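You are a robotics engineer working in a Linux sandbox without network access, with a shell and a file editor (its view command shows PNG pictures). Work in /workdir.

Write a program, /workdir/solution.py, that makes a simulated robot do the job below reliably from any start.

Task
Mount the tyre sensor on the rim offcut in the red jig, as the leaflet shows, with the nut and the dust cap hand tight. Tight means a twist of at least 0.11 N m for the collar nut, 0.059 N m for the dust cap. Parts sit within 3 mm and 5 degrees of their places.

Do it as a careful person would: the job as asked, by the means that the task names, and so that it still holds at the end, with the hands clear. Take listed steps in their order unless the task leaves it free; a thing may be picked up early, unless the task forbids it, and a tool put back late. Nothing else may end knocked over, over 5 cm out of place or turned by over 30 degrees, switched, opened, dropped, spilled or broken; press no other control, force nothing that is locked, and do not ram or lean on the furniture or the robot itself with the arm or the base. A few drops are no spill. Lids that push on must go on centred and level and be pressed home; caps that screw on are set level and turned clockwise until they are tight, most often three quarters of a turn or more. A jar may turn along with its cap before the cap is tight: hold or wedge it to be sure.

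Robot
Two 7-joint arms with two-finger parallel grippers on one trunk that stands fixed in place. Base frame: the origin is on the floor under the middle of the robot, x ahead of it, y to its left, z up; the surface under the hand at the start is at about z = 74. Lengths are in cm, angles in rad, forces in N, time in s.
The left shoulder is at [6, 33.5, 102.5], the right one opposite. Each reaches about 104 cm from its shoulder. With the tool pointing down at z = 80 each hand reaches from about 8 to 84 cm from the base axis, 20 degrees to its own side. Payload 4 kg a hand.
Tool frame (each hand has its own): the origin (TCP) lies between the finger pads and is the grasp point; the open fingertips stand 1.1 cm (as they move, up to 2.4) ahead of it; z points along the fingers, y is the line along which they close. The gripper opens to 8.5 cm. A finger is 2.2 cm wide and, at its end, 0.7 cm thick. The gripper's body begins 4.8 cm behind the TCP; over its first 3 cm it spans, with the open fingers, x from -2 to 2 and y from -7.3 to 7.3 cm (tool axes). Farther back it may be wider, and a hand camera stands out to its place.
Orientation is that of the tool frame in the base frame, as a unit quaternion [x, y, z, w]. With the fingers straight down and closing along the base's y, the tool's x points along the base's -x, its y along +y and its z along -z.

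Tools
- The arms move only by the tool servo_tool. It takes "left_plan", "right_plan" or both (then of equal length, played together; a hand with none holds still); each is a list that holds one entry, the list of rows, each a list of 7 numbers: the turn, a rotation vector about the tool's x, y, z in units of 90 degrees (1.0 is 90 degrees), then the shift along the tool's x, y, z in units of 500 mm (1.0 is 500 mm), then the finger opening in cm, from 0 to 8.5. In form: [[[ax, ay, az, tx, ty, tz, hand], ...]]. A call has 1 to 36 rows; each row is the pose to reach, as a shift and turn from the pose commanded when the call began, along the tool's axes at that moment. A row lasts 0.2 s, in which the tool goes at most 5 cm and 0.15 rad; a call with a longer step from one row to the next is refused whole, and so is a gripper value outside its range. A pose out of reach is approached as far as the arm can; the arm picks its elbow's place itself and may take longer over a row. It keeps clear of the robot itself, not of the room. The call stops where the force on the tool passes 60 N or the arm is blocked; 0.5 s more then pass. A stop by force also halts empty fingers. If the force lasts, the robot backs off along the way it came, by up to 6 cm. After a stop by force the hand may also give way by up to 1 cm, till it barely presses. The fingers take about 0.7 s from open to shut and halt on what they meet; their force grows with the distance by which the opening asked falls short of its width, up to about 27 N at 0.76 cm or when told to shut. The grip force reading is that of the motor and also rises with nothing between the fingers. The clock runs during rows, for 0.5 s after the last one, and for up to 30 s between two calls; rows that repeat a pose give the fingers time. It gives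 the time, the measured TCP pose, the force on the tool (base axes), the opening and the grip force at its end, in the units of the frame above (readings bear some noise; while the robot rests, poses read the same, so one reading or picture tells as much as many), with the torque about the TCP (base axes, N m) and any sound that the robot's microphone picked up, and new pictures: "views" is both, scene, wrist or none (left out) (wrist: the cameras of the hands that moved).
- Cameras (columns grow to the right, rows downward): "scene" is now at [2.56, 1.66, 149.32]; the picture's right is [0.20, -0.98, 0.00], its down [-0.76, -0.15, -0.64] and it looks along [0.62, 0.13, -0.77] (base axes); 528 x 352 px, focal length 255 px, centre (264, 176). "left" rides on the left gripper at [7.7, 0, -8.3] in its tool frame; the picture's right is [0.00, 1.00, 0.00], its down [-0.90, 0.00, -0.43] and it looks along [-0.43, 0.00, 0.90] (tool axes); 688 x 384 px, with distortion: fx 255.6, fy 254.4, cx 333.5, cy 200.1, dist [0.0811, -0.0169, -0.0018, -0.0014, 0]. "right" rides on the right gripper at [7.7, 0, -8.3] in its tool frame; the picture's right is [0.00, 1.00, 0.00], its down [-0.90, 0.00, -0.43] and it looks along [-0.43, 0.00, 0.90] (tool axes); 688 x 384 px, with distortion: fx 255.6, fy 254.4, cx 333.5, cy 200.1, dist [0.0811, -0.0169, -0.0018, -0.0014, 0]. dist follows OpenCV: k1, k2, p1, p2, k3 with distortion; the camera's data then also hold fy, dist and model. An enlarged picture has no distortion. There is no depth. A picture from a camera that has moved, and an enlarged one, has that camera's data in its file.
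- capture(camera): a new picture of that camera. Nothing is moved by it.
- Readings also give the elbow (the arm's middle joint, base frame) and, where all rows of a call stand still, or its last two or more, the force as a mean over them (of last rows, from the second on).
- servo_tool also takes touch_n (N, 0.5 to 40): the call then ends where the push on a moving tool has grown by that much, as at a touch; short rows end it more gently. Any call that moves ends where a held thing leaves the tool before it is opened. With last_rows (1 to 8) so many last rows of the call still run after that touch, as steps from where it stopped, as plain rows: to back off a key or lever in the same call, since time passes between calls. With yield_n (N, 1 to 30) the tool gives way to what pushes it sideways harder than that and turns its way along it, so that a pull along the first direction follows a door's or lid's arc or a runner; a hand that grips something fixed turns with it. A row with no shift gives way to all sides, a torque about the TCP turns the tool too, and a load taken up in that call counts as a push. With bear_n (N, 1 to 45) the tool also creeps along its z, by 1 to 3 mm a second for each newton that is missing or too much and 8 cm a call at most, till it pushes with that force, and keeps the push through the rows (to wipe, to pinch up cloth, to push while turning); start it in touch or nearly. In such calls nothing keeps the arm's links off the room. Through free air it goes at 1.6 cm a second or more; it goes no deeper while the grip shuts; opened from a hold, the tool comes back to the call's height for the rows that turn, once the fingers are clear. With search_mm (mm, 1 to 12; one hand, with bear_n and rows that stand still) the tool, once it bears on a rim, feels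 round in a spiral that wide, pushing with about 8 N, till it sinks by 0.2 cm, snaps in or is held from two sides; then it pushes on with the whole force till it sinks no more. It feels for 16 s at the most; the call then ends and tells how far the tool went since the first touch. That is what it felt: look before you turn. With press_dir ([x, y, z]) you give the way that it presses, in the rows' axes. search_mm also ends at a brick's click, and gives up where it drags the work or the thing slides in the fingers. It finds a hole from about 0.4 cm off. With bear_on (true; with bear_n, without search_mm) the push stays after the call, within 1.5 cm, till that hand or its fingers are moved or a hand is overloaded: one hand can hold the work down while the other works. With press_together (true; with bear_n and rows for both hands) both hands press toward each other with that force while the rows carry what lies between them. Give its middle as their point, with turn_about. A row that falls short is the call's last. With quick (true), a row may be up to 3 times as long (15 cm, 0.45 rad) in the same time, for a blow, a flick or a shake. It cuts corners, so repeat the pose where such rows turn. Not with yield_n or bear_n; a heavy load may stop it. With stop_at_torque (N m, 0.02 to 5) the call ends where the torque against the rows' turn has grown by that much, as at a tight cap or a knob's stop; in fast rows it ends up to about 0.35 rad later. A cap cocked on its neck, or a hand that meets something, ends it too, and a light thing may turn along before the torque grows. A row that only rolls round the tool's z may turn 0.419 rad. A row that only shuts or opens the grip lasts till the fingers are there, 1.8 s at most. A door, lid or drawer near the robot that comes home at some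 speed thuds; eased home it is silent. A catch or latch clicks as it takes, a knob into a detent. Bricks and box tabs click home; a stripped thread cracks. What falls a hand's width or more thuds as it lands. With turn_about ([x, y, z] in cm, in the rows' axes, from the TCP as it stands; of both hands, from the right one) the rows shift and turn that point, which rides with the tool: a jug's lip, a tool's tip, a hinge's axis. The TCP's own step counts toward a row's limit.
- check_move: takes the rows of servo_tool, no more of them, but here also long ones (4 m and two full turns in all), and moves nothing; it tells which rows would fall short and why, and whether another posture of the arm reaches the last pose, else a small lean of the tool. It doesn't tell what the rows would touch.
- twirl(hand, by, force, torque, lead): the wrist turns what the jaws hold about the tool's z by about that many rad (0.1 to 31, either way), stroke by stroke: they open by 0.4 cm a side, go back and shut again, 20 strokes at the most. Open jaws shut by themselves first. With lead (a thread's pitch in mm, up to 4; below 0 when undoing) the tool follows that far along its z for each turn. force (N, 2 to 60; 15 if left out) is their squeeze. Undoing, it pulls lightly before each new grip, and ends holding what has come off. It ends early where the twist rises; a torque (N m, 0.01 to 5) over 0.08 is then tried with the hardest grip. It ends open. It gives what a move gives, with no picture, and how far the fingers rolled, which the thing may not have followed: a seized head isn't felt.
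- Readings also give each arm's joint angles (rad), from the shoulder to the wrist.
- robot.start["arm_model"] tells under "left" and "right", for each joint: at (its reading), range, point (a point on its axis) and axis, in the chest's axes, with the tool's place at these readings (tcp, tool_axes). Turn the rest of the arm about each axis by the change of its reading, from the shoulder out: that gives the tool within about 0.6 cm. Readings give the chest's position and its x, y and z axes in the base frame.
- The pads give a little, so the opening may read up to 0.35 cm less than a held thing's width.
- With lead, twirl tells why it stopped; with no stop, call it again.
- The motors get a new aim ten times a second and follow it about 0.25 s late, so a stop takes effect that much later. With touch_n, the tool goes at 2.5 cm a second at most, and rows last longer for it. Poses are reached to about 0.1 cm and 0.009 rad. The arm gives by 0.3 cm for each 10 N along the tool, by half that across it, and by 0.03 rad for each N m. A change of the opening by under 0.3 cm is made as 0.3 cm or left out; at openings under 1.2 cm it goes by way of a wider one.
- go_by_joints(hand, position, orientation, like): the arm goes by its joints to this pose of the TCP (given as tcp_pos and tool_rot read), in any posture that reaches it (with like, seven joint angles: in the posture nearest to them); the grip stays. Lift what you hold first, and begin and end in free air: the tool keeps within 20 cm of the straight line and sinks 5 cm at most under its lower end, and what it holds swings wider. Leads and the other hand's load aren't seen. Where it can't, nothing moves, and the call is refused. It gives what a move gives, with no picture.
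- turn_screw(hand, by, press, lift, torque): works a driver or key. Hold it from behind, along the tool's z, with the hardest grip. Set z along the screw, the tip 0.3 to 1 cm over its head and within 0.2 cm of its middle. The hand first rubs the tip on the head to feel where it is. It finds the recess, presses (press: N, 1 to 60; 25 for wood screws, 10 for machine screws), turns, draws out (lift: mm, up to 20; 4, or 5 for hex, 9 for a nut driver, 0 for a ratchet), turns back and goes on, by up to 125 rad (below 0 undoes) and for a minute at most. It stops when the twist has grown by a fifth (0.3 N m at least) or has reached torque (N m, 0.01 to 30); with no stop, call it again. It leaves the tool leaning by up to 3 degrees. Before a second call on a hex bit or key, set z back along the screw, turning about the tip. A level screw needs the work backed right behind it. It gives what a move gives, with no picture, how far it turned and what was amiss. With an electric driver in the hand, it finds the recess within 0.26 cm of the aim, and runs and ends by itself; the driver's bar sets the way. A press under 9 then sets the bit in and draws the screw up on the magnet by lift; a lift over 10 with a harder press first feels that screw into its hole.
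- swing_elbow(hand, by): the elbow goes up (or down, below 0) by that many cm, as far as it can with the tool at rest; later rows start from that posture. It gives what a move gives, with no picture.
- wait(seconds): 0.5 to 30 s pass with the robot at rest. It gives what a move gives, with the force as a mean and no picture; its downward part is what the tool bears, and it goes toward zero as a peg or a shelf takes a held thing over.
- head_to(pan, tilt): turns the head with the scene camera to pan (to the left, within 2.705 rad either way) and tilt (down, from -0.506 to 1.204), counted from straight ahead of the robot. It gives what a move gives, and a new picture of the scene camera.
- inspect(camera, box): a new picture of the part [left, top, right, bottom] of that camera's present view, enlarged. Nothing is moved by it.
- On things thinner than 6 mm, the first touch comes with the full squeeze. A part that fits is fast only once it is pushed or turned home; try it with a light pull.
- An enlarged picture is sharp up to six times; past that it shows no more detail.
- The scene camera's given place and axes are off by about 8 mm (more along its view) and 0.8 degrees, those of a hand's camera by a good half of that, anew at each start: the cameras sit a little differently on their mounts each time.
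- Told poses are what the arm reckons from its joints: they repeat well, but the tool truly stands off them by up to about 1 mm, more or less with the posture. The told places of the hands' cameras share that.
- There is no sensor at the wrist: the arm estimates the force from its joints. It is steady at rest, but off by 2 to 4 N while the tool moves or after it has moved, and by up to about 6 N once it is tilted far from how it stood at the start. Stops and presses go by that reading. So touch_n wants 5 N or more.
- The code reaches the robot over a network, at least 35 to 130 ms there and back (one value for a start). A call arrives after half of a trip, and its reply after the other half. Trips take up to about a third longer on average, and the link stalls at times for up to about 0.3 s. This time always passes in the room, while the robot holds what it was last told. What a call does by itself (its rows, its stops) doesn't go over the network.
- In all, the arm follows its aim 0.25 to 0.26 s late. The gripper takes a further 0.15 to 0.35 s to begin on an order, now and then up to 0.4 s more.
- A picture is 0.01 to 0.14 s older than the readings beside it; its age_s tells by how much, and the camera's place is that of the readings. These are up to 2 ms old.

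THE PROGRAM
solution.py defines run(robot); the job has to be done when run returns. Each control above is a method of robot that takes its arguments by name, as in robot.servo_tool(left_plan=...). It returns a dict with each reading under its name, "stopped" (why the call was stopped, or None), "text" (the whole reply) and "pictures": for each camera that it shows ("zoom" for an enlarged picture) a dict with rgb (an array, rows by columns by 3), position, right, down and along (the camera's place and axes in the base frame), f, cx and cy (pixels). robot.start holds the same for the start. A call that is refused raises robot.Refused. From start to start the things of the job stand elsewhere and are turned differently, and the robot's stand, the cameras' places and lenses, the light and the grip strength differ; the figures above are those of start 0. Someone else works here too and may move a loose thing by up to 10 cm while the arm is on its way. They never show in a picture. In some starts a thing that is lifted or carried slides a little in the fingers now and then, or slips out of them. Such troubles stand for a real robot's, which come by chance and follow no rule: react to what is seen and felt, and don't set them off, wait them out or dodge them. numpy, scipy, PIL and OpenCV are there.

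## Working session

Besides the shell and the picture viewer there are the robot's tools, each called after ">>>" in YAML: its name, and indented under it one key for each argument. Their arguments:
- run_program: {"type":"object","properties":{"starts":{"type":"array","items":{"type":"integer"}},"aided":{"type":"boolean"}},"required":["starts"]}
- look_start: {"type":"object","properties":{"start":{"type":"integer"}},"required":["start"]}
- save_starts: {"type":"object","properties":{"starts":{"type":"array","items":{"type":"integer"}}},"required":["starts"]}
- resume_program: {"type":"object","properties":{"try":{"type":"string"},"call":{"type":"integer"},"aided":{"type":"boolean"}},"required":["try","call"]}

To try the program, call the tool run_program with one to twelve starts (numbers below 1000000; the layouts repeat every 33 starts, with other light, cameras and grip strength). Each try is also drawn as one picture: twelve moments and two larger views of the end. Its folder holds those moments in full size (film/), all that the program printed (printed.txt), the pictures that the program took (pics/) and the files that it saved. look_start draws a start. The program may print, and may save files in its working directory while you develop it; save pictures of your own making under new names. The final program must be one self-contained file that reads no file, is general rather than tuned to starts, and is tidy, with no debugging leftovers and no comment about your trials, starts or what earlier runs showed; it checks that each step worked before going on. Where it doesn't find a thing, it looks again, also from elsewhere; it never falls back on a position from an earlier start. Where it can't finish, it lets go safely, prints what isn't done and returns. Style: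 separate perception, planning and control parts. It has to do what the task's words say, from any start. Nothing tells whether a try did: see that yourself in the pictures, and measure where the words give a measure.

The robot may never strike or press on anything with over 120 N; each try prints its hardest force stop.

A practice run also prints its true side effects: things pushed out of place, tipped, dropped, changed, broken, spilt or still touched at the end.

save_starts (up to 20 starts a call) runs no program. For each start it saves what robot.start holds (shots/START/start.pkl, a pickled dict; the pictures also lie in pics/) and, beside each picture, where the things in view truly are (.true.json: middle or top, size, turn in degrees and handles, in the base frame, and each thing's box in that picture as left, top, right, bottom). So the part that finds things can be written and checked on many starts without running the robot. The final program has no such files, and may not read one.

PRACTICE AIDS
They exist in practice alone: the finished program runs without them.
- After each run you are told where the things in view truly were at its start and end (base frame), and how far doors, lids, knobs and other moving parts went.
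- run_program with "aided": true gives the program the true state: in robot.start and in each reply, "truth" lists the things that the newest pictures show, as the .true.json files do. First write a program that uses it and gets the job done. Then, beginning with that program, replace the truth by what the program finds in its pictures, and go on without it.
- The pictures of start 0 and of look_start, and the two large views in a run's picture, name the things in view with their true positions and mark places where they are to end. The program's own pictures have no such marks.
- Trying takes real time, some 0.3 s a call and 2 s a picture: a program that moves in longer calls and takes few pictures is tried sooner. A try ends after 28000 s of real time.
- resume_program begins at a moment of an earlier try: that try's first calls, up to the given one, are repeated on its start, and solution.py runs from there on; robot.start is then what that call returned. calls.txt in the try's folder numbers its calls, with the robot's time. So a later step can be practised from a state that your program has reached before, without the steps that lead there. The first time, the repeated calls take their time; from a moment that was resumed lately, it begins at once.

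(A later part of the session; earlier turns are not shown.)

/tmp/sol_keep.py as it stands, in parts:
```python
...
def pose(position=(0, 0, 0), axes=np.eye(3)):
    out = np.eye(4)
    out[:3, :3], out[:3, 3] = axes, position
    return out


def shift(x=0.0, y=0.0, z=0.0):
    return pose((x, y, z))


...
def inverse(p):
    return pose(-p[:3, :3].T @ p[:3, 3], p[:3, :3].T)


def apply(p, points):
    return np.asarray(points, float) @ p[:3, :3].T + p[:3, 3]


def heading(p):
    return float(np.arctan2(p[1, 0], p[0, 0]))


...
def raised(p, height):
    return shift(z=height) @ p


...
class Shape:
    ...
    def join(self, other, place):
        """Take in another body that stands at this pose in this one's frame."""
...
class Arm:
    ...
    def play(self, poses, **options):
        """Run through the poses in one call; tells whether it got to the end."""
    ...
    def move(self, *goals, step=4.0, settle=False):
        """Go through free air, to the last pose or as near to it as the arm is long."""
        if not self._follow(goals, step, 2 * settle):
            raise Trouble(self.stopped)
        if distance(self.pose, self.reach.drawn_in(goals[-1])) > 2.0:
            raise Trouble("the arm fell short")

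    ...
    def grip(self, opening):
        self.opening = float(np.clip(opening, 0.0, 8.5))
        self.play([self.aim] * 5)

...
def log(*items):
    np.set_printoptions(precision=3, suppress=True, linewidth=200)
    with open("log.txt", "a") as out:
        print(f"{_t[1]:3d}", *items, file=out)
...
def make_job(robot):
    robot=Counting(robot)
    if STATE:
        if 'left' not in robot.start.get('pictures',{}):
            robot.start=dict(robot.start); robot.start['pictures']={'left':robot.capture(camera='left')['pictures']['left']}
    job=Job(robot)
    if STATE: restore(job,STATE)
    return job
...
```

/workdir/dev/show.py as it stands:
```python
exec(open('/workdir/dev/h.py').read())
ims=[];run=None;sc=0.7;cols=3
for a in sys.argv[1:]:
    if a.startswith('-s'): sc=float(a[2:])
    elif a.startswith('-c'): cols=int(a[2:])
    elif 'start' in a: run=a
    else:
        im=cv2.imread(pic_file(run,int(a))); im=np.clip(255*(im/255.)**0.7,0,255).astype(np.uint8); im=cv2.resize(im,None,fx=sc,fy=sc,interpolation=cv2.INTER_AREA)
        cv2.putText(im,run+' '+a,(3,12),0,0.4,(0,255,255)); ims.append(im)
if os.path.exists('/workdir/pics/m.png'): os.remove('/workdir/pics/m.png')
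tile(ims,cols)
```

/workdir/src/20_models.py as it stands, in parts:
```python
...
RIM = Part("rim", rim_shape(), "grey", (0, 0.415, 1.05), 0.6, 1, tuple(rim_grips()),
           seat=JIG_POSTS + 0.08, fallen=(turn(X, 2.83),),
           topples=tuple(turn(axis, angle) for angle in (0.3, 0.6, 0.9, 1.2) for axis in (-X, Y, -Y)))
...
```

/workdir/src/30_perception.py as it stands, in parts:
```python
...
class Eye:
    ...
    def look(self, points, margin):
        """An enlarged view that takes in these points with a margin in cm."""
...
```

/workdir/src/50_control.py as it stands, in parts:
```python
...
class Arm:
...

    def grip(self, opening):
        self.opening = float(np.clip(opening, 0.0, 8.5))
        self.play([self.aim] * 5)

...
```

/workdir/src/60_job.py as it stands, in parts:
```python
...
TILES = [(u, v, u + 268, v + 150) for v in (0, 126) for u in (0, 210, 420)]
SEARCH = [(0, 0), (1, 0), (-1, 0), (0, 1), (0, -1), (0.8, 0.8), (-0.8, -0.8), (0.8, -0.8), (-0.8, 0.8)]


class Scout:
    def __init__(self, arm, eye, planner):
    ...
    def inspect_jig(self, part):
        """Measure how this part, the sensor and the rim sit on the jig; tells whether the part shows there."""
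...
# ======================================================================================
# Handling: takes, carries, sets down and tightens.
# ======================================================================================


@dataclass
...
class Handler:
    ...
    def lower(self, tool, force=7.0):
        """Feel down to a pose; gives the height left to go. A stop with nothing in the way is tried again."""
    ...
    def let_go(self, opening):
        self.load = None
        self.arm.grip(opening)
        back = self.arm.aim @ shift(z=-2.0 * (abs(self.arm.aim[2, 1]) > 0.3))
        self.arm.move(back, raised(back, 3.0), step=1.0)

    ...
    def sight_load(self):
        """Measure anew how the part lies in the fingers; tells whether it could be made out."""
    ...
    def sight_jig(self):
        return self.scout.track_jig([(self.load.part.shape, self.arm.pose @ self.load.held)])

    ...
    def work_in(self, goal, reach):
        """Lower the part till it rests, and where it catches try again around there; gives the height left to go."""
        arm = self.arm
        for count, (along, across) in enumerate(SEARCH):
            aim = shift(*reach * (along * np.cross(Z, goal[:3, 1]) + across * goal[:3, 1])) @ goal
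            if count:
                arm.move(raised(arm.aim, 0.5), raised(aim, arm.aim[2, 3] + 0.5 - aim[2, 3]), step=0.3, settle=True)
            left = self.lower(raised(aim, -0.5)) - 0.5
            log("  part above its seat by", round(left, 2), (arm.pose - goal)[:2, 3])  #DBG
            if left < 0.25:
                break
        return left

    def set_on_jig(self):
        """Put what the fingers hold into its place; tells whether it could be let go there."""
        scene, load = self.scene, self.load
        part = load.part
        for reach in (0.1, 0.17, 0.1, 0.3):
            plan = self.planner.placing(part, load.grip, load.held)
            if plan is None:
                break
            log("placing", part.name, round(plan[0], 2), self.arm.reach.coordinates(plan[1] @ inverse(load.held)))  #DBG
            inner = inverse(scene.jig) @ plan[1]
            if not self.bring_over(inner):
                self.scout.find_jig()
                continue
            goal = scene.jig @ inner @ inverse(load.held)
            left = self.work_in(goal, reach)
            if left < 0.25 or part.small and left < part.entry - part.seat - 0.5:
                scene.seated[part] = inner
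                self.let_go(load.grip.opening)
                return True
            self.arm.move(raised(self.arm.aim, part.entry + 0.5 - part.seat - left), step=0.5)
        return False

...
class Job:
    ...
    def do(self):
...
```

```bash
cd /workdir && cat > dev/rimpk.py <<'EOF'
import sys,re,numpy as np
def nums(s): return [float(x) for x in re.findall(r'-?\d+\.?\d*(?:e-?\d+)?', s)]
for d in sys.argv[1:]:
    print('==',d); yaw=None; row=[]
    for l in open('runs/'+d+'/log.txt'):
        if 'check sensor' in l and yaw is None: print(' sensor',l.split('check sensor')[1].strip())
        if 'placing rim' in l:
            if row: print('  ',' '.join(row))
            row=[]; yaw=nums(l.split('placing rim')[1])[-1]
        if yaw is not None and 'part above' in l:
            h,x,y=nums(l.split('by')[1]); c,s=np.cos(yaw),np.sin(yaw)
            row.append('%.2f(%+d,%+d)'%(h,round(100*(c*x+s*y)),round(100*(-s*x+c*y))))
        if yaw is not None and 'check rim' in l: break
    print('  ',' '.join(row))
EOF
python3 dev/rimpk.py 071_start2019 071_start2017 067_start174 071_start2014; sed -n '/placing rim/,$p' runs/071_start2019/log.txt | sed -n 18,50p | cut -c1-170
```

```text
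== 071_start2019
 sensor 0.79 [ 0.054 -0.047  1.778 -0.001  0.001  0.   ]
 sensor 0.77 [ 0.019 -0.054  1.783 -0.001  0.005  0.002]
   0.49(+2,-6) 0.52(-3,-4) 0.47(+0,-4) 0.49(+0,-1) 0.48(-1,+0) 0.45(-3,+2) 0.67(+4,+3) 0.47(-2,+4) 0.47(+1,+4)
   0.47(-1,-8) 0.47(-3,-2) 0.43(+5,-4) 0.44(+2,+0) 0.73(-1,-7) 1.21(-7,+11) 0.67(+0,-10) 0.68(-2,-10) 0.33(+3,-1)
   1.07(+3,+2) 0.37(-1,-7) 0.37(-3,-7) 0.38(-3,-7) 0.32(-4,-3) 0.37(+0,-2) 0.36(+6,-1) 0.27(-4,-8) 0.30(+4,+0)
   0.55(+2,+5) 0.54(-4,+1) 0.49(+8,+3) 0.53(-4,+3) 0.52(-4,+1) 0.53(-5,+5) 0.51(+5,+2) 0.49(-4,-2) 0.57(+12,+6)
   0.44(+1,+1) 0.44(-3,+3) -0.03(+10,+0)
== 071_start2017
 sensor 0.78 [-0.015  0.019  1.782 -0.004 -0.    -3.135]
 sensor 0.78 [0.005 0.053 1.799 0.007 0.004 3.139]
   1.29(+1,+11) 1.42(-6,-10) 1.31(+7,+8) 0.40(+5,+12) 0.72(-7,+8) 0.73(-6,+5) 0.74(-4,+3) 0.40(-3,+2) 0.40(-2,+1)
   1.40(+0,-3) 1.38(-16,+3) 0.69(+7,+9) 0.74(+1,+8) 0.38(+0,+6) 0.75(-7,+9) 0.40(+7,+6) 0.71(-9,+2) 0.40(+3,+4)
   0.71(-6,+9) 0.38(-7,+8) 0.38(+10,+6) 0.42(+8,+5) 0.44(+1,+1) 0.72(-8,+4) 0.40(+3,+4) 0.38(-4,+0) 0.38(+4,+0)
   1.43(-1,-6) 1.42(-30,-2) 1.41(+27,+2) 0.72(+2,+22) 0.73(+1,+4) 0.73(-9,+7) 0.74(-9,+4) 0.72(-12,+3) 0.40(+6,+5)
   -0.03(-5,+1)
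== 067_start174
 sensor 0.77 [-0.045 -0.03   1.836 -0.005  0.005  3.136]
 sensor 0.75 [-0.065 -0.033  1.826  0.003  0.003  3.139]
   0.44(+1,-4) 0.45(+0,-4) 0.44(+0,-5) 0.46(+0,+0) 0.43(-1,-1) 0.47(-1,-1) 0.46(-3,+3) 0.44(-3,+1) 0.45(-2,+3)
   0.44(+5,-2) 0.47(-1,-3) 0.46(+1,-2) 0.46(+0,+2) 0.48(+0,-16) 0.48(+3,+1) 0.45(+1,-9) 0.46(-1,-9) 0.46(-2,+3)
   0.25(-1,-5)
== 071_start2014
 sensor 0.78 [ 0.043  0.051  1.82   0.    -0.003  3.141]
 sensor 0.76 [ 0.027  0.063  1.801 -0.004  0.006 -3.14 ]
   1.27(-5,+2) 1.27(-11,-3) 1.27(+17,+0) 0.34(+5,+20) 0.36(+7,+19) 0.35(+4,+18) 0.33(+4,+13) 0.36(+5,+19) 0.36(+1,+20)
   1.27(+3,-30) 1.23(-22,+3) 0.58(+13,+1) 0.42(+5,+4) 0.41(+3,+2) 0.39(+1,+2) 0.31(+1,-1) 0.33(+1,+1) 0.33(+0,+3)
   0.63(+2,+7) 0.32(+4,+7) 0.34(+4,+7) 0.33(+1,+4) 0.34(+1,+4) 0.32(+2,+5) 0.32(-1,+2) 0.31(+0,+0) 0.33(+0,+5)
   0.23(-7,+110)
114       slack 7 [ 0.103 -0.043 -0.967 -0.008  0.001 -0.001] [-3.1 -0.2  0.5] stopped in row 5 (left hand): the force on the tool changed by as much
115       slack 5 [ 0.103 -0.043 -0.967 -0.008  0.001 -0.001] [-3.6  0.3  0.7] stopped in row 3 (left hand): the force on the tool changed by as much
115   lowered 0.97 [-3.6  0.3  0.7]
115   part above its seat by 0.47 [-0.038  0.021]
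116       slack 5 [ 0.012 -0.082  0.1    0.012 -0.001  0.001] [-3.5  1.6 -1.1] 
117       slack 6 [-0.005 -0.115 -0.987  0.007  0.003  0.001] [-4.4  2.6  0.3] stopped in row 4 (left hand): the force on the tool changed by as much
118       slack 5 [ 0.    -0.107 -0.987  0.007  0.003  0.001] [-4.9  2.3  0. ] stopped in row 3 (left hand): the force on the tool changed by as much
118   lowered 0.99 [-4.9  2.3  0. ]
118   part above its seat by 0.49 [-0.008  0.001]
119       slack 5 [ 0.013  0.141  0.    -0.003 -0.008 -0.001] [-4.1  0.3 -2.3] 
120       slack 6 [ 0.009  0.088 -0.977 -0.001 -0.007 -0.001] [-2.8  1.3 -1.3] stopped in row 5 (left hand): the force on the tool changed by as much
121       slack 5 [ 0.014  0.097 -0.977 -0.001 -0.007 -0.001] [-3.1  1.6 -0.8] stopped in row 3 (left hand): the force on the tool changed by as much
121   lowered 0.98 [-3.1  1.6 -0.8]
121   part above its seat by 0.48 [0.002 0.011]
122       slack 5 [-0.064 -0.053  0.2    0.004  0.001  0.001] [-4.1  2.  -2.4] 
123       slack 6 [-0.057 -0.066 -0.947 -0.003  0.004  0.001] [-3.3  1.  -0.1] stopped in row 4 (left hand): the force on the tool changed by as much
124       slack 5 [-0.052 -0.057 -0.947 -0.003  0.004  0.001] [-3.3  1.2 -0.1] stopped in row 3 (left hand): the force on the tool changed by as much
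124   lowered 0.95 [-3.3  1.2 -0.1]
124   part above its seat by 0.45 [0.032 0.011]
125       slack 5 [ 0.076  0.13  -0.02  -0.002 -0.002  0.001] [ 0.   1.  -0.9] 
126       slack 6 [-0.003  0.109 -1.217 -0.002 -0.002  0.001] [-0.6  0.5 -0.5] stopped in row 4 (left hand): the force on the tool changed by as much
127       slack 6 [ 0.047  0.116 -1.167 -0.001 -0.004  0.001] [-1.3  0.3 -1. ] stopped in row 3 (left hand): the force on the tool changed by as much
127   lowered 1.17 [-1.3  0.3 -1. ]
127   part above its seat by 0.67 [ 0.012 -0.049]
128       slack 5 [-0.015  0.172 -0.07   0.003  0.003  0.001] [-0.5  0.6  0.1] 
129       slack 7 [-0.06   0.108 -0.977  0.003  0.003  0.001] [ 0.4 -0.4  1.1] stopped in row 5 (left hand): the force on the tool changed by as much
130       slack 5 [-0.055  0.117 -0.967 -0.     0.003  0.001] [-0.2  0.9  1.5] stopped in row 3 (left hand): the force on the tool changed by as much
130   lowered 0.97 [-0.2  0.9  1.5]
130   part above its seat by 0.47 [0.042 0.001]
132       slack 6 [ 0.082 -0.042 -0.967 -0.     0.003  0.001] [1.1 0.7 0. ] stopped in row 4 (left hand): the force on the tool changed by as much
133       slack 5 [ 0.074 -0.037 -0.967 -0.     0.003  0.001] [ 1.9  0.3 -0.4] stopped in row 3 (left hand): the force on the tool changed by as much
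133   lowered 0.97 [ 1.9  0.3 -0.4]
133   part above its seat by 0.47 [ 0.032 -0.029]
```

```bash
cd /workdir && cat build.sh dev/run_dev.py; ls dev | tr '\n' ' '; grep -n CHECKPOINT runs/067_start174/log.txt runs/071_start2019/log.txt runs/071_start2017/log.txt | cut -c1-90 | head -24
```

```text
#!/bin/bash
# usage: build.sh            -> dev build;  build.sh RUN CALL [extra files] -> dev build resuming from a checkpoint;  build.sh final
cd /workdir
if [ "$1" = final ]; then
  cat src/*.py | grep -v '#DBG$' > solution.py
else
  cat src/[0-6]*.py dev/run_dev.py > solution.py
  if [ -n "$2" ] && [ -d "runs/$1" ]; then
    echo "STATE=$(grep "^{\"call\": $2," runs/$1/state.jsonl | tail -1)" >> solution.py; shift 2
  fi
  [ -n "$1" ] && cat "$@" >> solution.py
fi
python3 -c "exec(open('solution.py').read())"


import json as _json
STATE=None
_t=[0.0,0]
def log(*items):
    np.set_printoptions(precision=3, suppress=True, linewidth=200)
    with open("log.txt", "a") as out:
        print(f"{_t[1]:3d}", *items, file=out)
class Counting:
    def __init__(s,r): s._r=r; s.start=r.start; s.Refused=r.Refused
    def __getattr__(s,name):
        f=getattr(s._r,name)
        def call(**k):
            _t[1]+=1; r=f(**k)
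            t=r.get('text','')
            for line in t.splitlines():
                if any(w in line for w in ('sound','thud','crack','click','out of reach','slid','left the','blocked')): log('   !!',line[:200])
            for cam,p in r.get('pictures',{}).items():
                with open('pics.txt','a') as o: print(_t[1],cam,p['position'],p['f'],file=o)
            return r
        return call
PARTS={p.name:p for p in ORDER}
def dump(job,part):
    sc=job.scene
    d=dict(call=_t[1],step=ORDER.index(part),drawn=job.drawn.tolist(),mount=job.eye.mount.tolist(),told=job.eye.told_mount.tolist(),chroma=[float(x) for x in job.eye.board_chroma],level=float(sc.level),board=sc.board.points[sc.board.vertices].tolist(),clutter=np.round(sc.clutter,2).tolist(),jig=sc.jig.tolist(),
      loose={p.name:v.tolist() for p,v in sc.loose.items()},seated={p.name:v.tolist() for p,v in sc.seated.items()},opening=float(job.arm.opening))
    with open('state.jsonl','a') as o: print(_json.dumps(d),file=o)
    log('CHECKPOINT')
def restore(job,d):
    sc=job.scene; A=np.array; _t[1]=d['call']
    job.eye.mount=A(d['mount']); job.eye.told_mount=A(d['told']); job.eye.board_chroma=A(d['chroma'],np.float32); sc.level=d['level']; sc.add_board(A(d['board'])); sc.clutter=A(d['clutter']); sc.jig=A(d['jig'])
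    sc.loose={PARTS[k]:A(v) for k,v in d['loose'].items()}; sc.seated={PARTS[k]:A(v) for k,v in d['seated'].items()}; job.arm.opening=d['opening']; job.drawn=A(d.get('drawn',[0.,0,0])); d.setdefault('step',len(d['seated']))
_mount=Job.mount
def _mount2(self,part):
    dump(self,part); return _mount(self,part)
Job.mount=_mount2
def _remaining(self,steps):
    if not STATE: return steps
    n=2+STATE['step']
    return dict(list(steps.items())[n:])
Job.remaining=_remaining
def make_job(robot):
    robot=Counting(robot)
    if STATE:
        if 'left' not in robot.start.get('pictures',{}):
            robot.start=dict(robot.start); robot.start['pictures']={'left':robot.capture(camera='left')['pictures']['left']}
    job=Job(robot)
    if STATE: restore(job,STATE)
    return job
def run(robot):
    make_job(robot).do()
base.py c1.py cal0.py cal1.py cal2.py drops.py e1.py e10.py e11.py e12.py e13.py e14.py e15.py e16.py e2.py e3.py e4.py e5.py e6.py e7.py e8.py e9.py e_rim.py fing.py fit0.py flip.py h.py head.py jigmove.py lg.sh lint.py load.py m6.npy meas.py meas2.py p1.py p2.py p3.py p4.py q1.py q10.py q11.py q12.py q13.py q14.py q15.py q16.py q17.py q18.py q19.py q2.py q20.py q21.py q22.py q3.py q30.py q31.py q32.py q33.py q34.py q35.py q36.py q4.py q5.py q6.py q7.py q8.py q9.py rimpk.py rimstat.py run_dev.py shot.py show.py side.py sum.sh t1.py t2.py t3.py t4.py t5.py t6.py t7.py t8.py t9.py t_survey.py util.py x0.py x1.py x2.py x6.npy x6b.npy runs/067_start174/log.txt:14: 21 CHECKPOINT
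runs/067_start174/log.txt:34: 48 CHECKPOINT
runs/067_start174/log.txt:55: 73 CHECKPOINT
runs/067_start174/log.txt:175:168 CHECKPOINT
runs/067_start174/log.txt:203:212 CHECKPOINT
runs/071_start2019/log.txt:14: 21 CHECKPOINT
runs/071_start2019/log.txt:34: 48 CHECKPOINT
runs/071_start2019/log.txt:55: 74 CHECKPOINT
runs/071_start2019/log.txt:64: 86 CHECKPOINT
runs/071_start2019/log.txt:275:247 CHECKPOINT
runs/071_start2019/log.txt:280:255 CHECKPOINT
runs/071_start2019/log.txt:311:293 CHECKPOINT
runs/071_start2019/log.txt:339:337 CHECKPOINT
runs/071_start2017/log.txt:14: 21 CHECKPOINT
runs/071_start2017/log.txt:34: 48 CHECKPOINT
runs/071_start2017/log.txt:55: 74 CHECKPOINT
runs/071_start2017/log.txt:259:226 CHECKPOINT
runs/071_start2017/log.txt:280:252 CHECKPOINT
runs/071_start2017/log.txt:343:321 CHECKPOINT
```

```bash
cd /workdir && cat > dev/r1.py <<'EOF'

def _work_in(self, goal, reach):
    arm=self.arm; sc=self.scene
    def rel(): 
        return np.round((inverse(sc.jig) @ arm.pose @ self.load.held)[:3,3]-(0,0,RIM.seat),2), round(heading(inverse(sc.jig) @ arm.pose @ self.load.held),3), np.round(arm.force,1)
    def shot(): self.eye.look(apply(sc.jig,[(0,0,5.4),(0,0,6.2)]),1.0)
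    left=self.lower(raised(goal,-0.5))-0.5
    log('first',round(left,2),rel()); shot()
    self.eye.look(apply(sc.jig,[(-5.5,0,5.4),(5.5,0,6.2)]),1.0)
    if left>0.25:
        arm.play([arm.aim]*6,bear_n=10,search_mm=3)
        log('search',rel(),arm.stopped); shot()
        arm.aim=arm.pose
    if rel()[0][2]>0.25:
        arm.play([arm.aim]*10,bear_n=25)
        log('push',rel(),arm.stopped); shot()
        arm.aim=arm.pose
    arm.grip(self.load.grip.opening); shot()
    self.let_go(7.4)
    sc.seated[RIM]=shift(z=RIM.seat)
    self.scout.inspect_jig(RIM)
    raise SystemExit
Handler.work_in=_work_in
def run(robot):
    try: make_job(robot).do()
    except SystemExit: pass
EOF
./build.sh 071_start2019 86 dev/r1.py
```

```text
(no output)
```

>>> resume_program:
  try: "071_start2019"
  call: 86

```text
start 2019: the program ran to its end; ended at 231 s after 39 calls; force stops 0; side effects: none; picture: runs/072_start2019/film.png
truly, at the start (base frame, cm): valve jig middle [60.5, 11.6, 78.3], turned 61.0 degrees; upright tyre sensor middle [60.0, 29.0, 78.7], turned -90.0 degrees; sealing grommet middle [68.0, -7.0, 76.3], turned -90.0 degrees; wheel rim offcut middle [70.9, 31.0, 76.9], turned -90.0 degrees; collar nut middle [59.5, -4.1, 76.0], turned 151.0 degrees; dust cap middle [48.0, -7.4, 75.9], turned 63.0 degrees; blue parts board middle [63.0, 9.0, 75.1], turned -90.0 degrees
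truly, at the end (base frame, cm): valve jig middle [60.5, 11.6, 78.3], turned 61.0 degrees; upright tyre sensor middle [60.6, 11.7, 80.5], turned -119.0 degrees; sealing grommet middle [60.6, 11.7, 80.5], turned -160.0 degrees; wheel rim offcut middle [60.2, 11.9, 81.4], turned 61.0 degrees; collar nut middle [59.5, -4.1, 76.0], turned 151.0 degrees; dust cap middle [48.0, -7.4, 75.9], turned 63.0 degrees; blue parts board middle [63.0, 9.0, 75.1], turned -90.0 degrees; valve mount leaflet middle [89.8, 9.0, 87.3], turned -90.0 degrees
```

```bash
cd /workdir && grep -v "held\|slack" runs/072_start2019/log.txt | cut -c1-330 | tail -22; cut -d' ' -f1 runs/072_start2019/pics.txt | tr '\n' ' '
```

```text
 86 CHECKPOINT
 91   flat rim [(353, 0.93, array([68.078, 31.071,  0.857, -0.003,  0.006, -1.572]))]
 91 taking rim 0 [68.083 31.069 75.971 -0.    -0.    -1.572] [68.493 31.068 77.319  0.    -0.     1.57 ]
 94   pre-grasp 0.86 [-0.034 -0.003 -0.005  0.     0.     0.001]
 95   lowered -0.04 [ 2.7  0.  -0.2]
 96   gripped 5.54 [ 0.022  0.06   0.024 -0.001  0.001 -0.003] [ 2.7 -0.1  0. ]
 97 placing rim 0.27 [60.228 11.856 81.771  0.001 -0.002  4.201]
101   jig 0.71 [-0.008 -0.024 -0.003  0.     0.    -0.002]
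109   lowered 0.89 [ 2.1 -4.   0.8]
109 first 0.39 (array([-0.06, -0.15,  0.39]), -0.003, array([ 2.1, -4. ,  0.8]))
124   inspect jig 0.59 [0.032 0.009 0.002 0.    0.    0.001]
124   check rim 0.91 [ 0.071 -0.013  5.344 -0.022 -0.004 -0.003]
124   check sensor 0.63 [ 0.077 -0.035  1.791 -0.003 -0.002  0.002]
1 89 91 94 100 101 104 106 110 111 113 115 120 121 123 124 
```

```bash
cd /workdir && sed -n '/first/,$p' runs/072_start2019/log.txt | cut -c1-420 | head -14; rm -f pics/m.png; python3 dev/show.py 072_start2019 110 113 115 -s0.7 -c3
```

```text
109 first 0.39 (array([-0.06, -0.15,  0.39]), -0.003, array([ 2.1, -4. ,  0.8]))
112       slack 6 [ 0.04   0.014  0.293  0.01  -0.008 -0.004] [ 0.8 -3.1  1.7] stopped in row 6 (left hand): it sank and bears again, or is held from
112 search (array([-0.02, -0.16,  0.1 ]), 0.002, array([ 0.8, -3.1,  1.7])) stopped in row 6 (left hand): it sank and bears again, or is held from two sides; the commanded pose is now the measured one
124   inspect jig 0.59 [0.032 0.009 0.002 0.    0.    0.001]
124   check rim 0.91 [ 0.071 -0.013  5.344 -0.022 -0.004 -0.003]
124   check sensor 0.63 [ 0.077 -0.035  1.791 -0.003 -0.002  0.002]
```

View /workdir/pics/m.png

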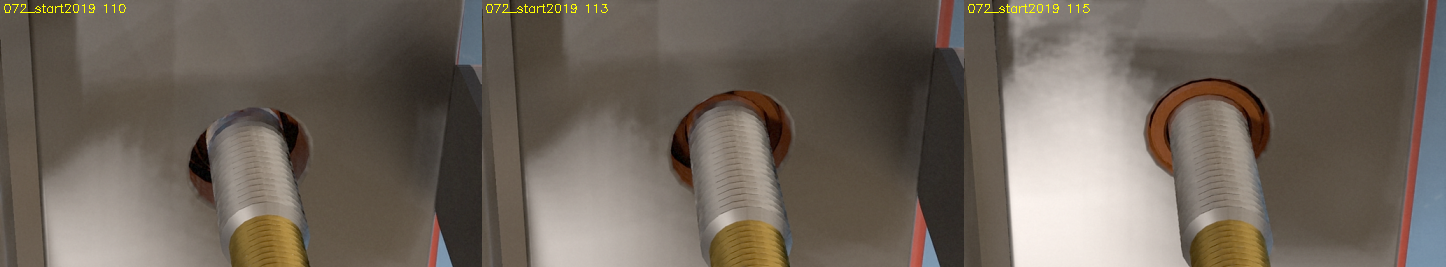

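```bash
cd /workdir && cat > dev/r1.py <<'EOF'

def _work_in(self, goal, reach):
    arm=self.arm; sc=self.scene
    def rel(): 
        return np.round((inverse(sc.jig) @ arm.pose @ self.load.held)[:3,3]-(0,0,RIM.seat),2), round(heading(inverse(sc.jig) @ arm.pose @ self.load.held),3), np.round(arm.force,1)
    def shot(): self.eye.look(apply(sc.jig,[(0,0,5.4),(0,0,6.2)]),1.0)
    left=self.lower(raised(goal,-0.5))-0.5
    log('first',round(left,2),rel()); shot()
    for k in range(3):
        if rel()[0][2]>0.2:
            arm.play([arm.aim]*3,bear_n=10,search_mm=3,press_dir=[float(v) for v in -arm.aim[2,:3]])
            log('search',rel(),arm.stopped); shot()
            arm.aim=arm.pose
    arm.grip(self.load.grip.opening); shot()
    self.let_go(7.4)
    sc.seated[RIM]=shift(z=RIM.seat)
    self.scout.inspect_jig(RIM)
    raise SystemExit
Handler.work_in=_work_in
def run(robot):
    try: make_job(robot).do()
    except SystemExit: pass
EOF
./build.sh 071_start2017 74 dev/r1.py
```

```text
(no output)
```

>>> resume_program:
  try: "071_start2017"
  call: 74

```text
start 2017: the program ran to its end; ended at 183 s after 31 calls; force stops 0; side effects: none; picture: runs/073_start2017/film.png
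truly, at the start (base frame, cm): valve jig middle [67.1, 15.0, 78.3], turned -99.0 degrees; upright tyre sensor middle [60.0, 29.0, 78.7], turned -90.0 degrees; sealing grommet middle [68.0, -7.0, 76.3], turned -90.0 degrees; wheel rim offcut middle [70.9, 31.0, 76.9], turned -90.0 degrees; collar nut middle [72.0, -14.2, 76.0], turned 94.0 degrees; dust cap middle [49.9, 0.9, 75.9], turned -79.0 degrees; blue parts board middle [63.0, 9.0, 75.1], turned -90.0 degrees; valve mount leaflet middle [89.8, 9.0, 87.3], turned -90.0 degrees
truly, at the end (base frame, cm): valve jig middle [67.1, 15.0, 78.3], turned -99.0 degrees; upright tyre sensor middle [67.1, 15.0, 80.5], turned -99.0 degrees; sealing grommet middle [67.2, 15.0, 80.5], turned -138.0 degrees; wheel rim offcut middle [67.5, 14.9, 81.5], turned -99.0 degrees; collar nut middle [72.0, -14.2, 76.0], turned 94.0 degrees; dust cap middle [49.9, 0.9, 75.9], turned -79.0 degrees; blue parts board middle [63.0, 9.0, 75.1], turned -90.0 degrees; valve mount leaflet middle [89.8, 9.0, 87.3], turned -90.0 degrees
```

```bash
cd /workdir && sed -n '/first/,$p' runs/073_start2017/log.txt | grep -v slack | cut -c1-300 | head -14; tail -22 runs/073_start2017/calls.txt | head -14 | tr '\n' ';'; ./build.sh 067_start174 73 dev/r1.py
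```

```text
 93 first 0.06 (array([-0.02,  0.04,  0.06]), 0.001, array([ 0.7, -1.1, -0.1]))
104   inspect jig 0.42 [ 0.027 -0.009  0.006  0.     0.    -0.003]
104   check rim 0.93 [ 0.031  0.018  5.35  -0.022  0.001  0.   ]
104   check sensor 0.6 [0.007 0.049 1.8   0.006 0.002 3.139]
84 157.7 s servo_tool;85 159.3 s servo_tool;86 162.1 s servo_tool;87 162.1 s inspect;88 162.5 s inspect;89 164.2 s servo_tool;90 165.8 s servo_tool;91 165.8 s inspect;92 167.3 s servo_tool;93 171.3 s servo_tool;94 172.6 s servo_tool;95 172.6 s inspect;96 174.6 s servo_tool;97 174.7 s inspect;
```

>>> resume_program:
  try: "067_start174"
  call: 73

```text
start 174: the program ran to its end; ended at 205 s after 35 calls; force stops 0; side effects: none; picture: runs/074_start174/film.png
truly, at the start (base frame, cm): valve jig middle [61.5, 12.6, 78.3], turned -119.0 degrees; upright tyre sensor middle [60.0, 29.0, 78.7], turned -90.0 degrees; sealing grommet middle [68.0, -7.0, 76.3], turned -90.0 degrees; wheel rim offcut middle [70.9, 31.0, 76.9], turned -90.0 degrees; collar nut middle [63.0, -14.0, 76.4], turned -90.0 degrees; dust cap middle [54.0, 2.4, 75.9], turned -168.0 degrees; blue parts board middle [63.0, 9.0, 75.1], turned -90.0 degrees
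truly, at the end (base frame, cm): valve jig middle [61.5, 12.6, 78.3], turned -119.0 degrees; upright tyre sensor middle [61.5, 12.6, 80.5], turned -119.0 degrees; sealing grommet middle [61.5, 12.6, 80.5], turned -154.0 degrees; wheel rim offcut middle [61.9, 12.5, 81.5], turned -119.0 degrees; collar nut middle [63.0, -14.0, 76.4], turned -90.0 degrees; dust cap middle [54.0, 2.4, 75.9], turned -168.0 degrees; blue parts board middle [63.0, 9.0, 75.1], turned -90.0 degrees; valve mount leaflet middle [89.8, 9.0, 87.3], turned -90.0 degrees
```

```bash
cd /workdir && sed -n '/first/,$p' runs/074_start174/log.txt | grep -v slack | cut -c1-300 | head -14; tail -22 runs/074_start174/calls.txt | head -14 | tr '\n' ';'; grep -n CHECKPOINT runs/071_start2014/log.txt runs/067_start182/log.txt | cut -c1-90 | head -12
```

```text
 92 first 0.48 (array([-0.05,  0.02,  0.48]), 0.001, array([-1.5,  1.3,  4.1]))
 94 search (array([-0.19,  0.15,  0.38]), 0.002, array([-0.3,  0.4, -0.4])) stopped in row 3 (left hand): it sank and bears again, or is held from two sides; the commanded pose is now the measured one
 96 search (array([-0.13,  0.  , -0.21]), -0.003, array([-10.1,  -5.6,   9.5])) None
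107   inspect jig 0.55 [-0.045 -0.032  0.01   0.     0.    -0.008]
107   check rim 0.88 [-0.098 -0.007  5.373 -0.025 -0.    -0.001]
107   check sensor 0.59 [-0.102  0.029  1.826  0.004  0.005  3.139]
87 156.3 s inspect;88 158.0 s servo_tool;89 159.7 s servo_tool;90 159.8 s inspect;91 161.3 s servo_tool;92 165.2 s servo_tool;93 166.5 s servo_tool;94 166.6 s inspect;95 174.8 s servo_tool;96 174.9 s inspect;97 192.3 s servo_tool;98 192.4 s inspect;99 195.1 s servo_tool;100 195.2 s inspect;runs/071_start2014/log.txt:15: 21 CHECKPOINT
runs/071_start2014/log.txt:36: 49 CHECKPOINT
runs/071_start2014/log.txt:66: 81 CHECKPOINT
runs/071_start2014/log.txt:75: 93 CHECKPOINT
runs/071_start2014/log.txt:246:229 CHECKPOINT
runs/071_start2014/log.txt:261:247 CHECKPOINT
runs/071_start2014/log.txt:315:294 CHECKPOINT
runs/071_start2014/log.txt:343:340 CHECKPOINT
runs/067_start182/log.txt:14: 21 CHECKPOINT
runs/067_start182/log.txt:36: 48 CHECKPOINT
runs/067_start182/log.txt:57: 74 CHECKPOINT
runs/067_start182/log.txt:156:158 CHECKPOINT
```

```bash
cd /workdir && cat > dev/r2.py <<'EOF'

def _work_in(self, goal, reach):
    arm=self.arm; sc=self.scene; rng=np.random.default_rng(SEED)
    def rel(): 
        return np.round((inverse(sc.jig) @ arm.pose @ self.load.held)[:3,3]-(0,0,RIM.seat),2), np.round(arm.force,1)
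    inner=inverse(sc.jig) @ goal @ self.load.held
    for trial in range(14):
        a=rng.uniform(0,2*np.pi); d=np.array([np.cos(a),np.sin(a),0])
        goal=sc.jig @ inner @ inverse(self.load.held)
        up=raised(goal,1.6)
        arm.move(up,shift(*0.55*d)@up,shift(*0.55*d)@up,up,step=0.5,settle=True)
        off=shift(*rng.normal(0,0.05,2))
        arm.move(off@up,settle=True)
        left=self.lower(raised(off@goal,-0.5))-0.5
        log('T',trial,'first',round(left,2),rel())
        for k in range(3):
            if left>0.25:
                arm.play([arm.aim]*2,bear_n=10,search_mm=(2,3)[trial%2],press_dir=[float(v) for v in -arm.aim[2,:3]])
                arm.aim=arm.pose
                left=rel()[0][2]
                log('T   search',rel(),(arm.stopped or '')[28:75])
        arm.move(raised(arm.aim,1.7-left),step=0.5,settle=True)
        if trial%3==2:
            self.sight_load(); self.sight_jig()
    raise SystemExit
Handler.work_in=_work_in
SEED=1
def run(robot):
    try: make_job(robot).do()
    except SystemExit: pass
EOF
./build.sh 067_start174 73 dev/r2.py
```

```text
(no output)
```

>>> resume_program:
  try: "067_start174"
  call: 73

```text
start 174: the program ran to its end; ended at 413 s after 108 calls; force stops 0; side effects: rim offcut is still touched; picture: runs/075_start174/film.png
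truly, at the start (base frame, cm): valve jig middle [61.5, 12.6, 78.3], turned -119.0 degrees; upright tyre sensor middle [60.0, 29.0, 78.7], turned -90.0 degrees; sealing grommet middle [68.0, -7.0, 76.3], turned -90.0 degrees; wheel rim offcut middle [70.9, 31.0, 76.9], turned -90.0 degrees; collar nut middle [63.0, -14.0, 76.4], turned -90.0 degrees; dust cap middle [54.0, 2.4, 75.9], turned -168.0 degrees; blue parts board middle [63.0, 9.0, 75.1], turned -90.0 degrees
truly, at the end (base frame, cm): valve jig middle [61.4, 12.6, 78.3], turned -119.0 degrees; upright tyre sensor middle [61.4, 12.6, 80.5], turned -119.0 degrees; sealing grommet middle [61.4, 12.6, 80.5], turned -161.0 degrees; wheel rim offcut middle [61.7, 12.4, 83.1], turned -118.0 degrees; collar nut middle [63.0, -14.0, 76.4], turned -90.0 degrees; dust cap middle [54.0, 2.4, 75.9], turned -168.0 degrees; blue parts board middle [63.0, 9.0, 75.1], turned -90.0 degrees; valve mount leaflet middle [89.8, 9.0, 87.3], turned -90.0 degrees
```

```bash
cd /workdir && grep " T \|TROUBLE\|  jig" runs/075_start174/log.txt | sed 's/array//g' | cut -c1-170 | head -60
```

```text
 86   jig 0.7 [ 0.095  0.013 -0.008  0.     0.     0.003]
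 94 T 0 first 0.18 (([-0.1 ,  0.02,  0.18]), ([-0.8, -1.7,  2.1]))
 99 T 1 first 0.19 (([-0.03,  0.07,  0.19]), ([ 0. , -1.2,  2.9]))
105 T 2 first 0.11 (([-0.05,  0.04,  0.11]), ([ 0.1, -1.2,  9.5]))
108   jig 0.48 [-0.085  0.018  0.004  0.     0.    -0.005]
112 T 3 first 1.16 (([-0.08, -0.12,  1.16]), ([-0.9, -0.6,  1.4]))
113 T   search (([-0.1 ,  0.07,  0.06]), ([1. , 0.2, 3.6])) : it sank and bears again, or is held from two 
118 T 4 first 0.49 (([-0.07,  0.03,  0.49]), ([-1.1, -0.6,  1.5]))
119 T   search (([-0.07,  0.15,  0.48]), ([-2.9,  1.8,  0.5])) : it sank and bears again, or is held from two 
120 T   search (([-0.19,  0.1 ,  0.37]), ([-0.8, -2.5, -0.8])) : it sank and bears again, or is held from two 
121 T   search (([-0.22,  0.08,  0.03]), ([ 1.6, -0.1,  9. ])) 
125 T 5 first 1.07 (([ 0.04, -0.16,  1.07]), ([-1.6,  0.7, -0.8]))
126 T   search (([-0.14,  0.09,  0.45]), ([ 1.4, -0.3,  0.5])) : it sank and bears again, or is held from two 
127 T   search (([-0.1 , -0.02,  0.44]), ([-1.3, -1.9,  3.5])) : it sank and bears again, or is held from two 
128 T   search (([-0.02, -0.03, -0.2 ]), ([ 0.5, -1.7,  1.7])) : it sank and bears again, or is held from two 
131   jig 0.35 [-0.099 -0.085  0.001  0.     0.    -0.005]
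135 T 6 first 0.25 (([-0.02, -0.04,  0.25]), ([ 0.3, -1.5,  1.8]))
136 T   search (([-0.03,  0.01,  0.24]), ([0.4, 0.4, 6.4])) 
141 T 7 first 0.88 (([ 0.1 , -0.05,  0.88]), ([-1.7, -1. ,  2.7]))
142 T   search (([-0.18, -0.05,  0.22]), ([-1.1, -1.2,  3.3])) : it sank and bears again, or is held from two 
146 T 8 first -0.21 (([-0.01, -0.08, -0.21]), ([1.8, 0.8, 6.9]))
149   jig 0.43 [-0.069  0.027 -0.003  0.     0.     0.002]
153 T 9 first 0.38 (([-0.03,  0.01,  0.37]), ([ 0.2, -1.7,  3.3]))
154 T   search (([-0.2 ,  0.15, -0.27]), ([ 1.1, -1.7,  2.8])) : it sank and bears again, or is held from two 
160 T 10 first 0.28 (([-0.01, -0.07,  0.27]), ([ 0. , -0.6,  2. ]))
161 T   search (([-0.01,  0.04,  0.02]), ([ 3.8, -1.4,  7.5])) 
166 T 11 first 0.67 (([ 0.04, -0.18,  0.67]), ([0.1, 0.5, 0.8]))
167 T   search (([-0.16,  0.1 ,  0.04]), ([ 1.6, -0.6,  2.3])) : it sank and bears again, or is held from two 
170   jig 0.45 [-0.075 -0.069  0.002  0.     0.    -0.005]
174 T 12 first 0.06 (([0.  , 0.01, 0.06]), ([-0.6, -1.9,  2.5]))
179 T 13 first 0.07 (([-0.  ,  0.02,  0.07]), ([ 1.9, -1.3,  3.3]))
```

```bash
cd /workdir && python3 - <<'EOF'
p='src/50_control.py'; s=open(p).read()
old='''    def grip(self, opening):
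'''
new='''    def spiral(self):
        """Bear down on what is held and feel round in a small spiral till it sinks."""
        self.play([self.aim] * 2, bear_n=10.0, search_mm=3.0, press_dir=(-self.aim[2, :3]).tolist())
        self.aim = self.pose

    def grip(self, opening):
'''
assert old in s; open(p,'w').write(s.replace(old,new))
p='src/60_job.py'; s=open(p).read()
old='''            if left < 0.25:
                break
        return left
'''
new='''            if left < SEATED:
                break
        for _ in range(3):
            if self.load.part is RIM and left >= SEATED:  # its pins keep it from going far enough aside
                arm.spiral()
                left = arm.pose[2, 3] - goal[2, 3]
                log("  spiral", round(left, 2), (arm.pose - goal)[:2, 3], arm.force, (arm.stopped or "")[28:70])  #DBG
        return left
'''
assert old in s; s=s.replace(old,new)
old='''            if left < 0.25 or part.small'''
new='''            if left < SEATED or part.small'''
assert old in s; s=s.replace(old,new)
old='''SEARCH = [(0, 0), (1, 0), (-1, 0), (0, 1), (0, -1), (0.8, 0.8), (-0.8, -0.8), (0.8, -0.8), (-0.8, 0.8)]
'''
assert old in s; s=s.replace(old,'')
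old='''# Handling: takes, carries, sets down and tightens.
# ======================================================================================

'''
new=old+'''SEARCH = [(0, 0), (1, 0), (-1, 0), (0, 1), (0, -1), (0.8, 0.8), (-0.8, -0.8), (0.8, -0.8), (-0.8, 0.8)]
SEATED = 0.25  # a part that rests less than this over its seat is in

'''
assert old in s; s=s.replace(old,new)
open(p,'w').write(s)
EOF
cat > dev/r3.py <<'EOF'

_wi=Handler.work_in; _S=list(SEARCH)
def _work_in(self,goal,reach):
    SEARCH[:]=_S[:1] if self.load.part is RIM else _S
    return _wi(self,goal,reach)
Handler.work_in=_work_in
EOF
./build.sh dev/r3.py; sed -n 1,12p src/60_job.py
```

```text
# ======================================================================================
# Looking: moves the hand's camera about and keeps the scene up to date.
# ======================================================================================

TILES = [(u, v, u + 268, v + 150) for v in (0, 126) for u in (0, 210, 420)]


class Scout:
    def __init__(self, arm, eye, planner):
        self.arm, self.eye, self.planner, self.scene = arm, eye, planner, planner.scene
```

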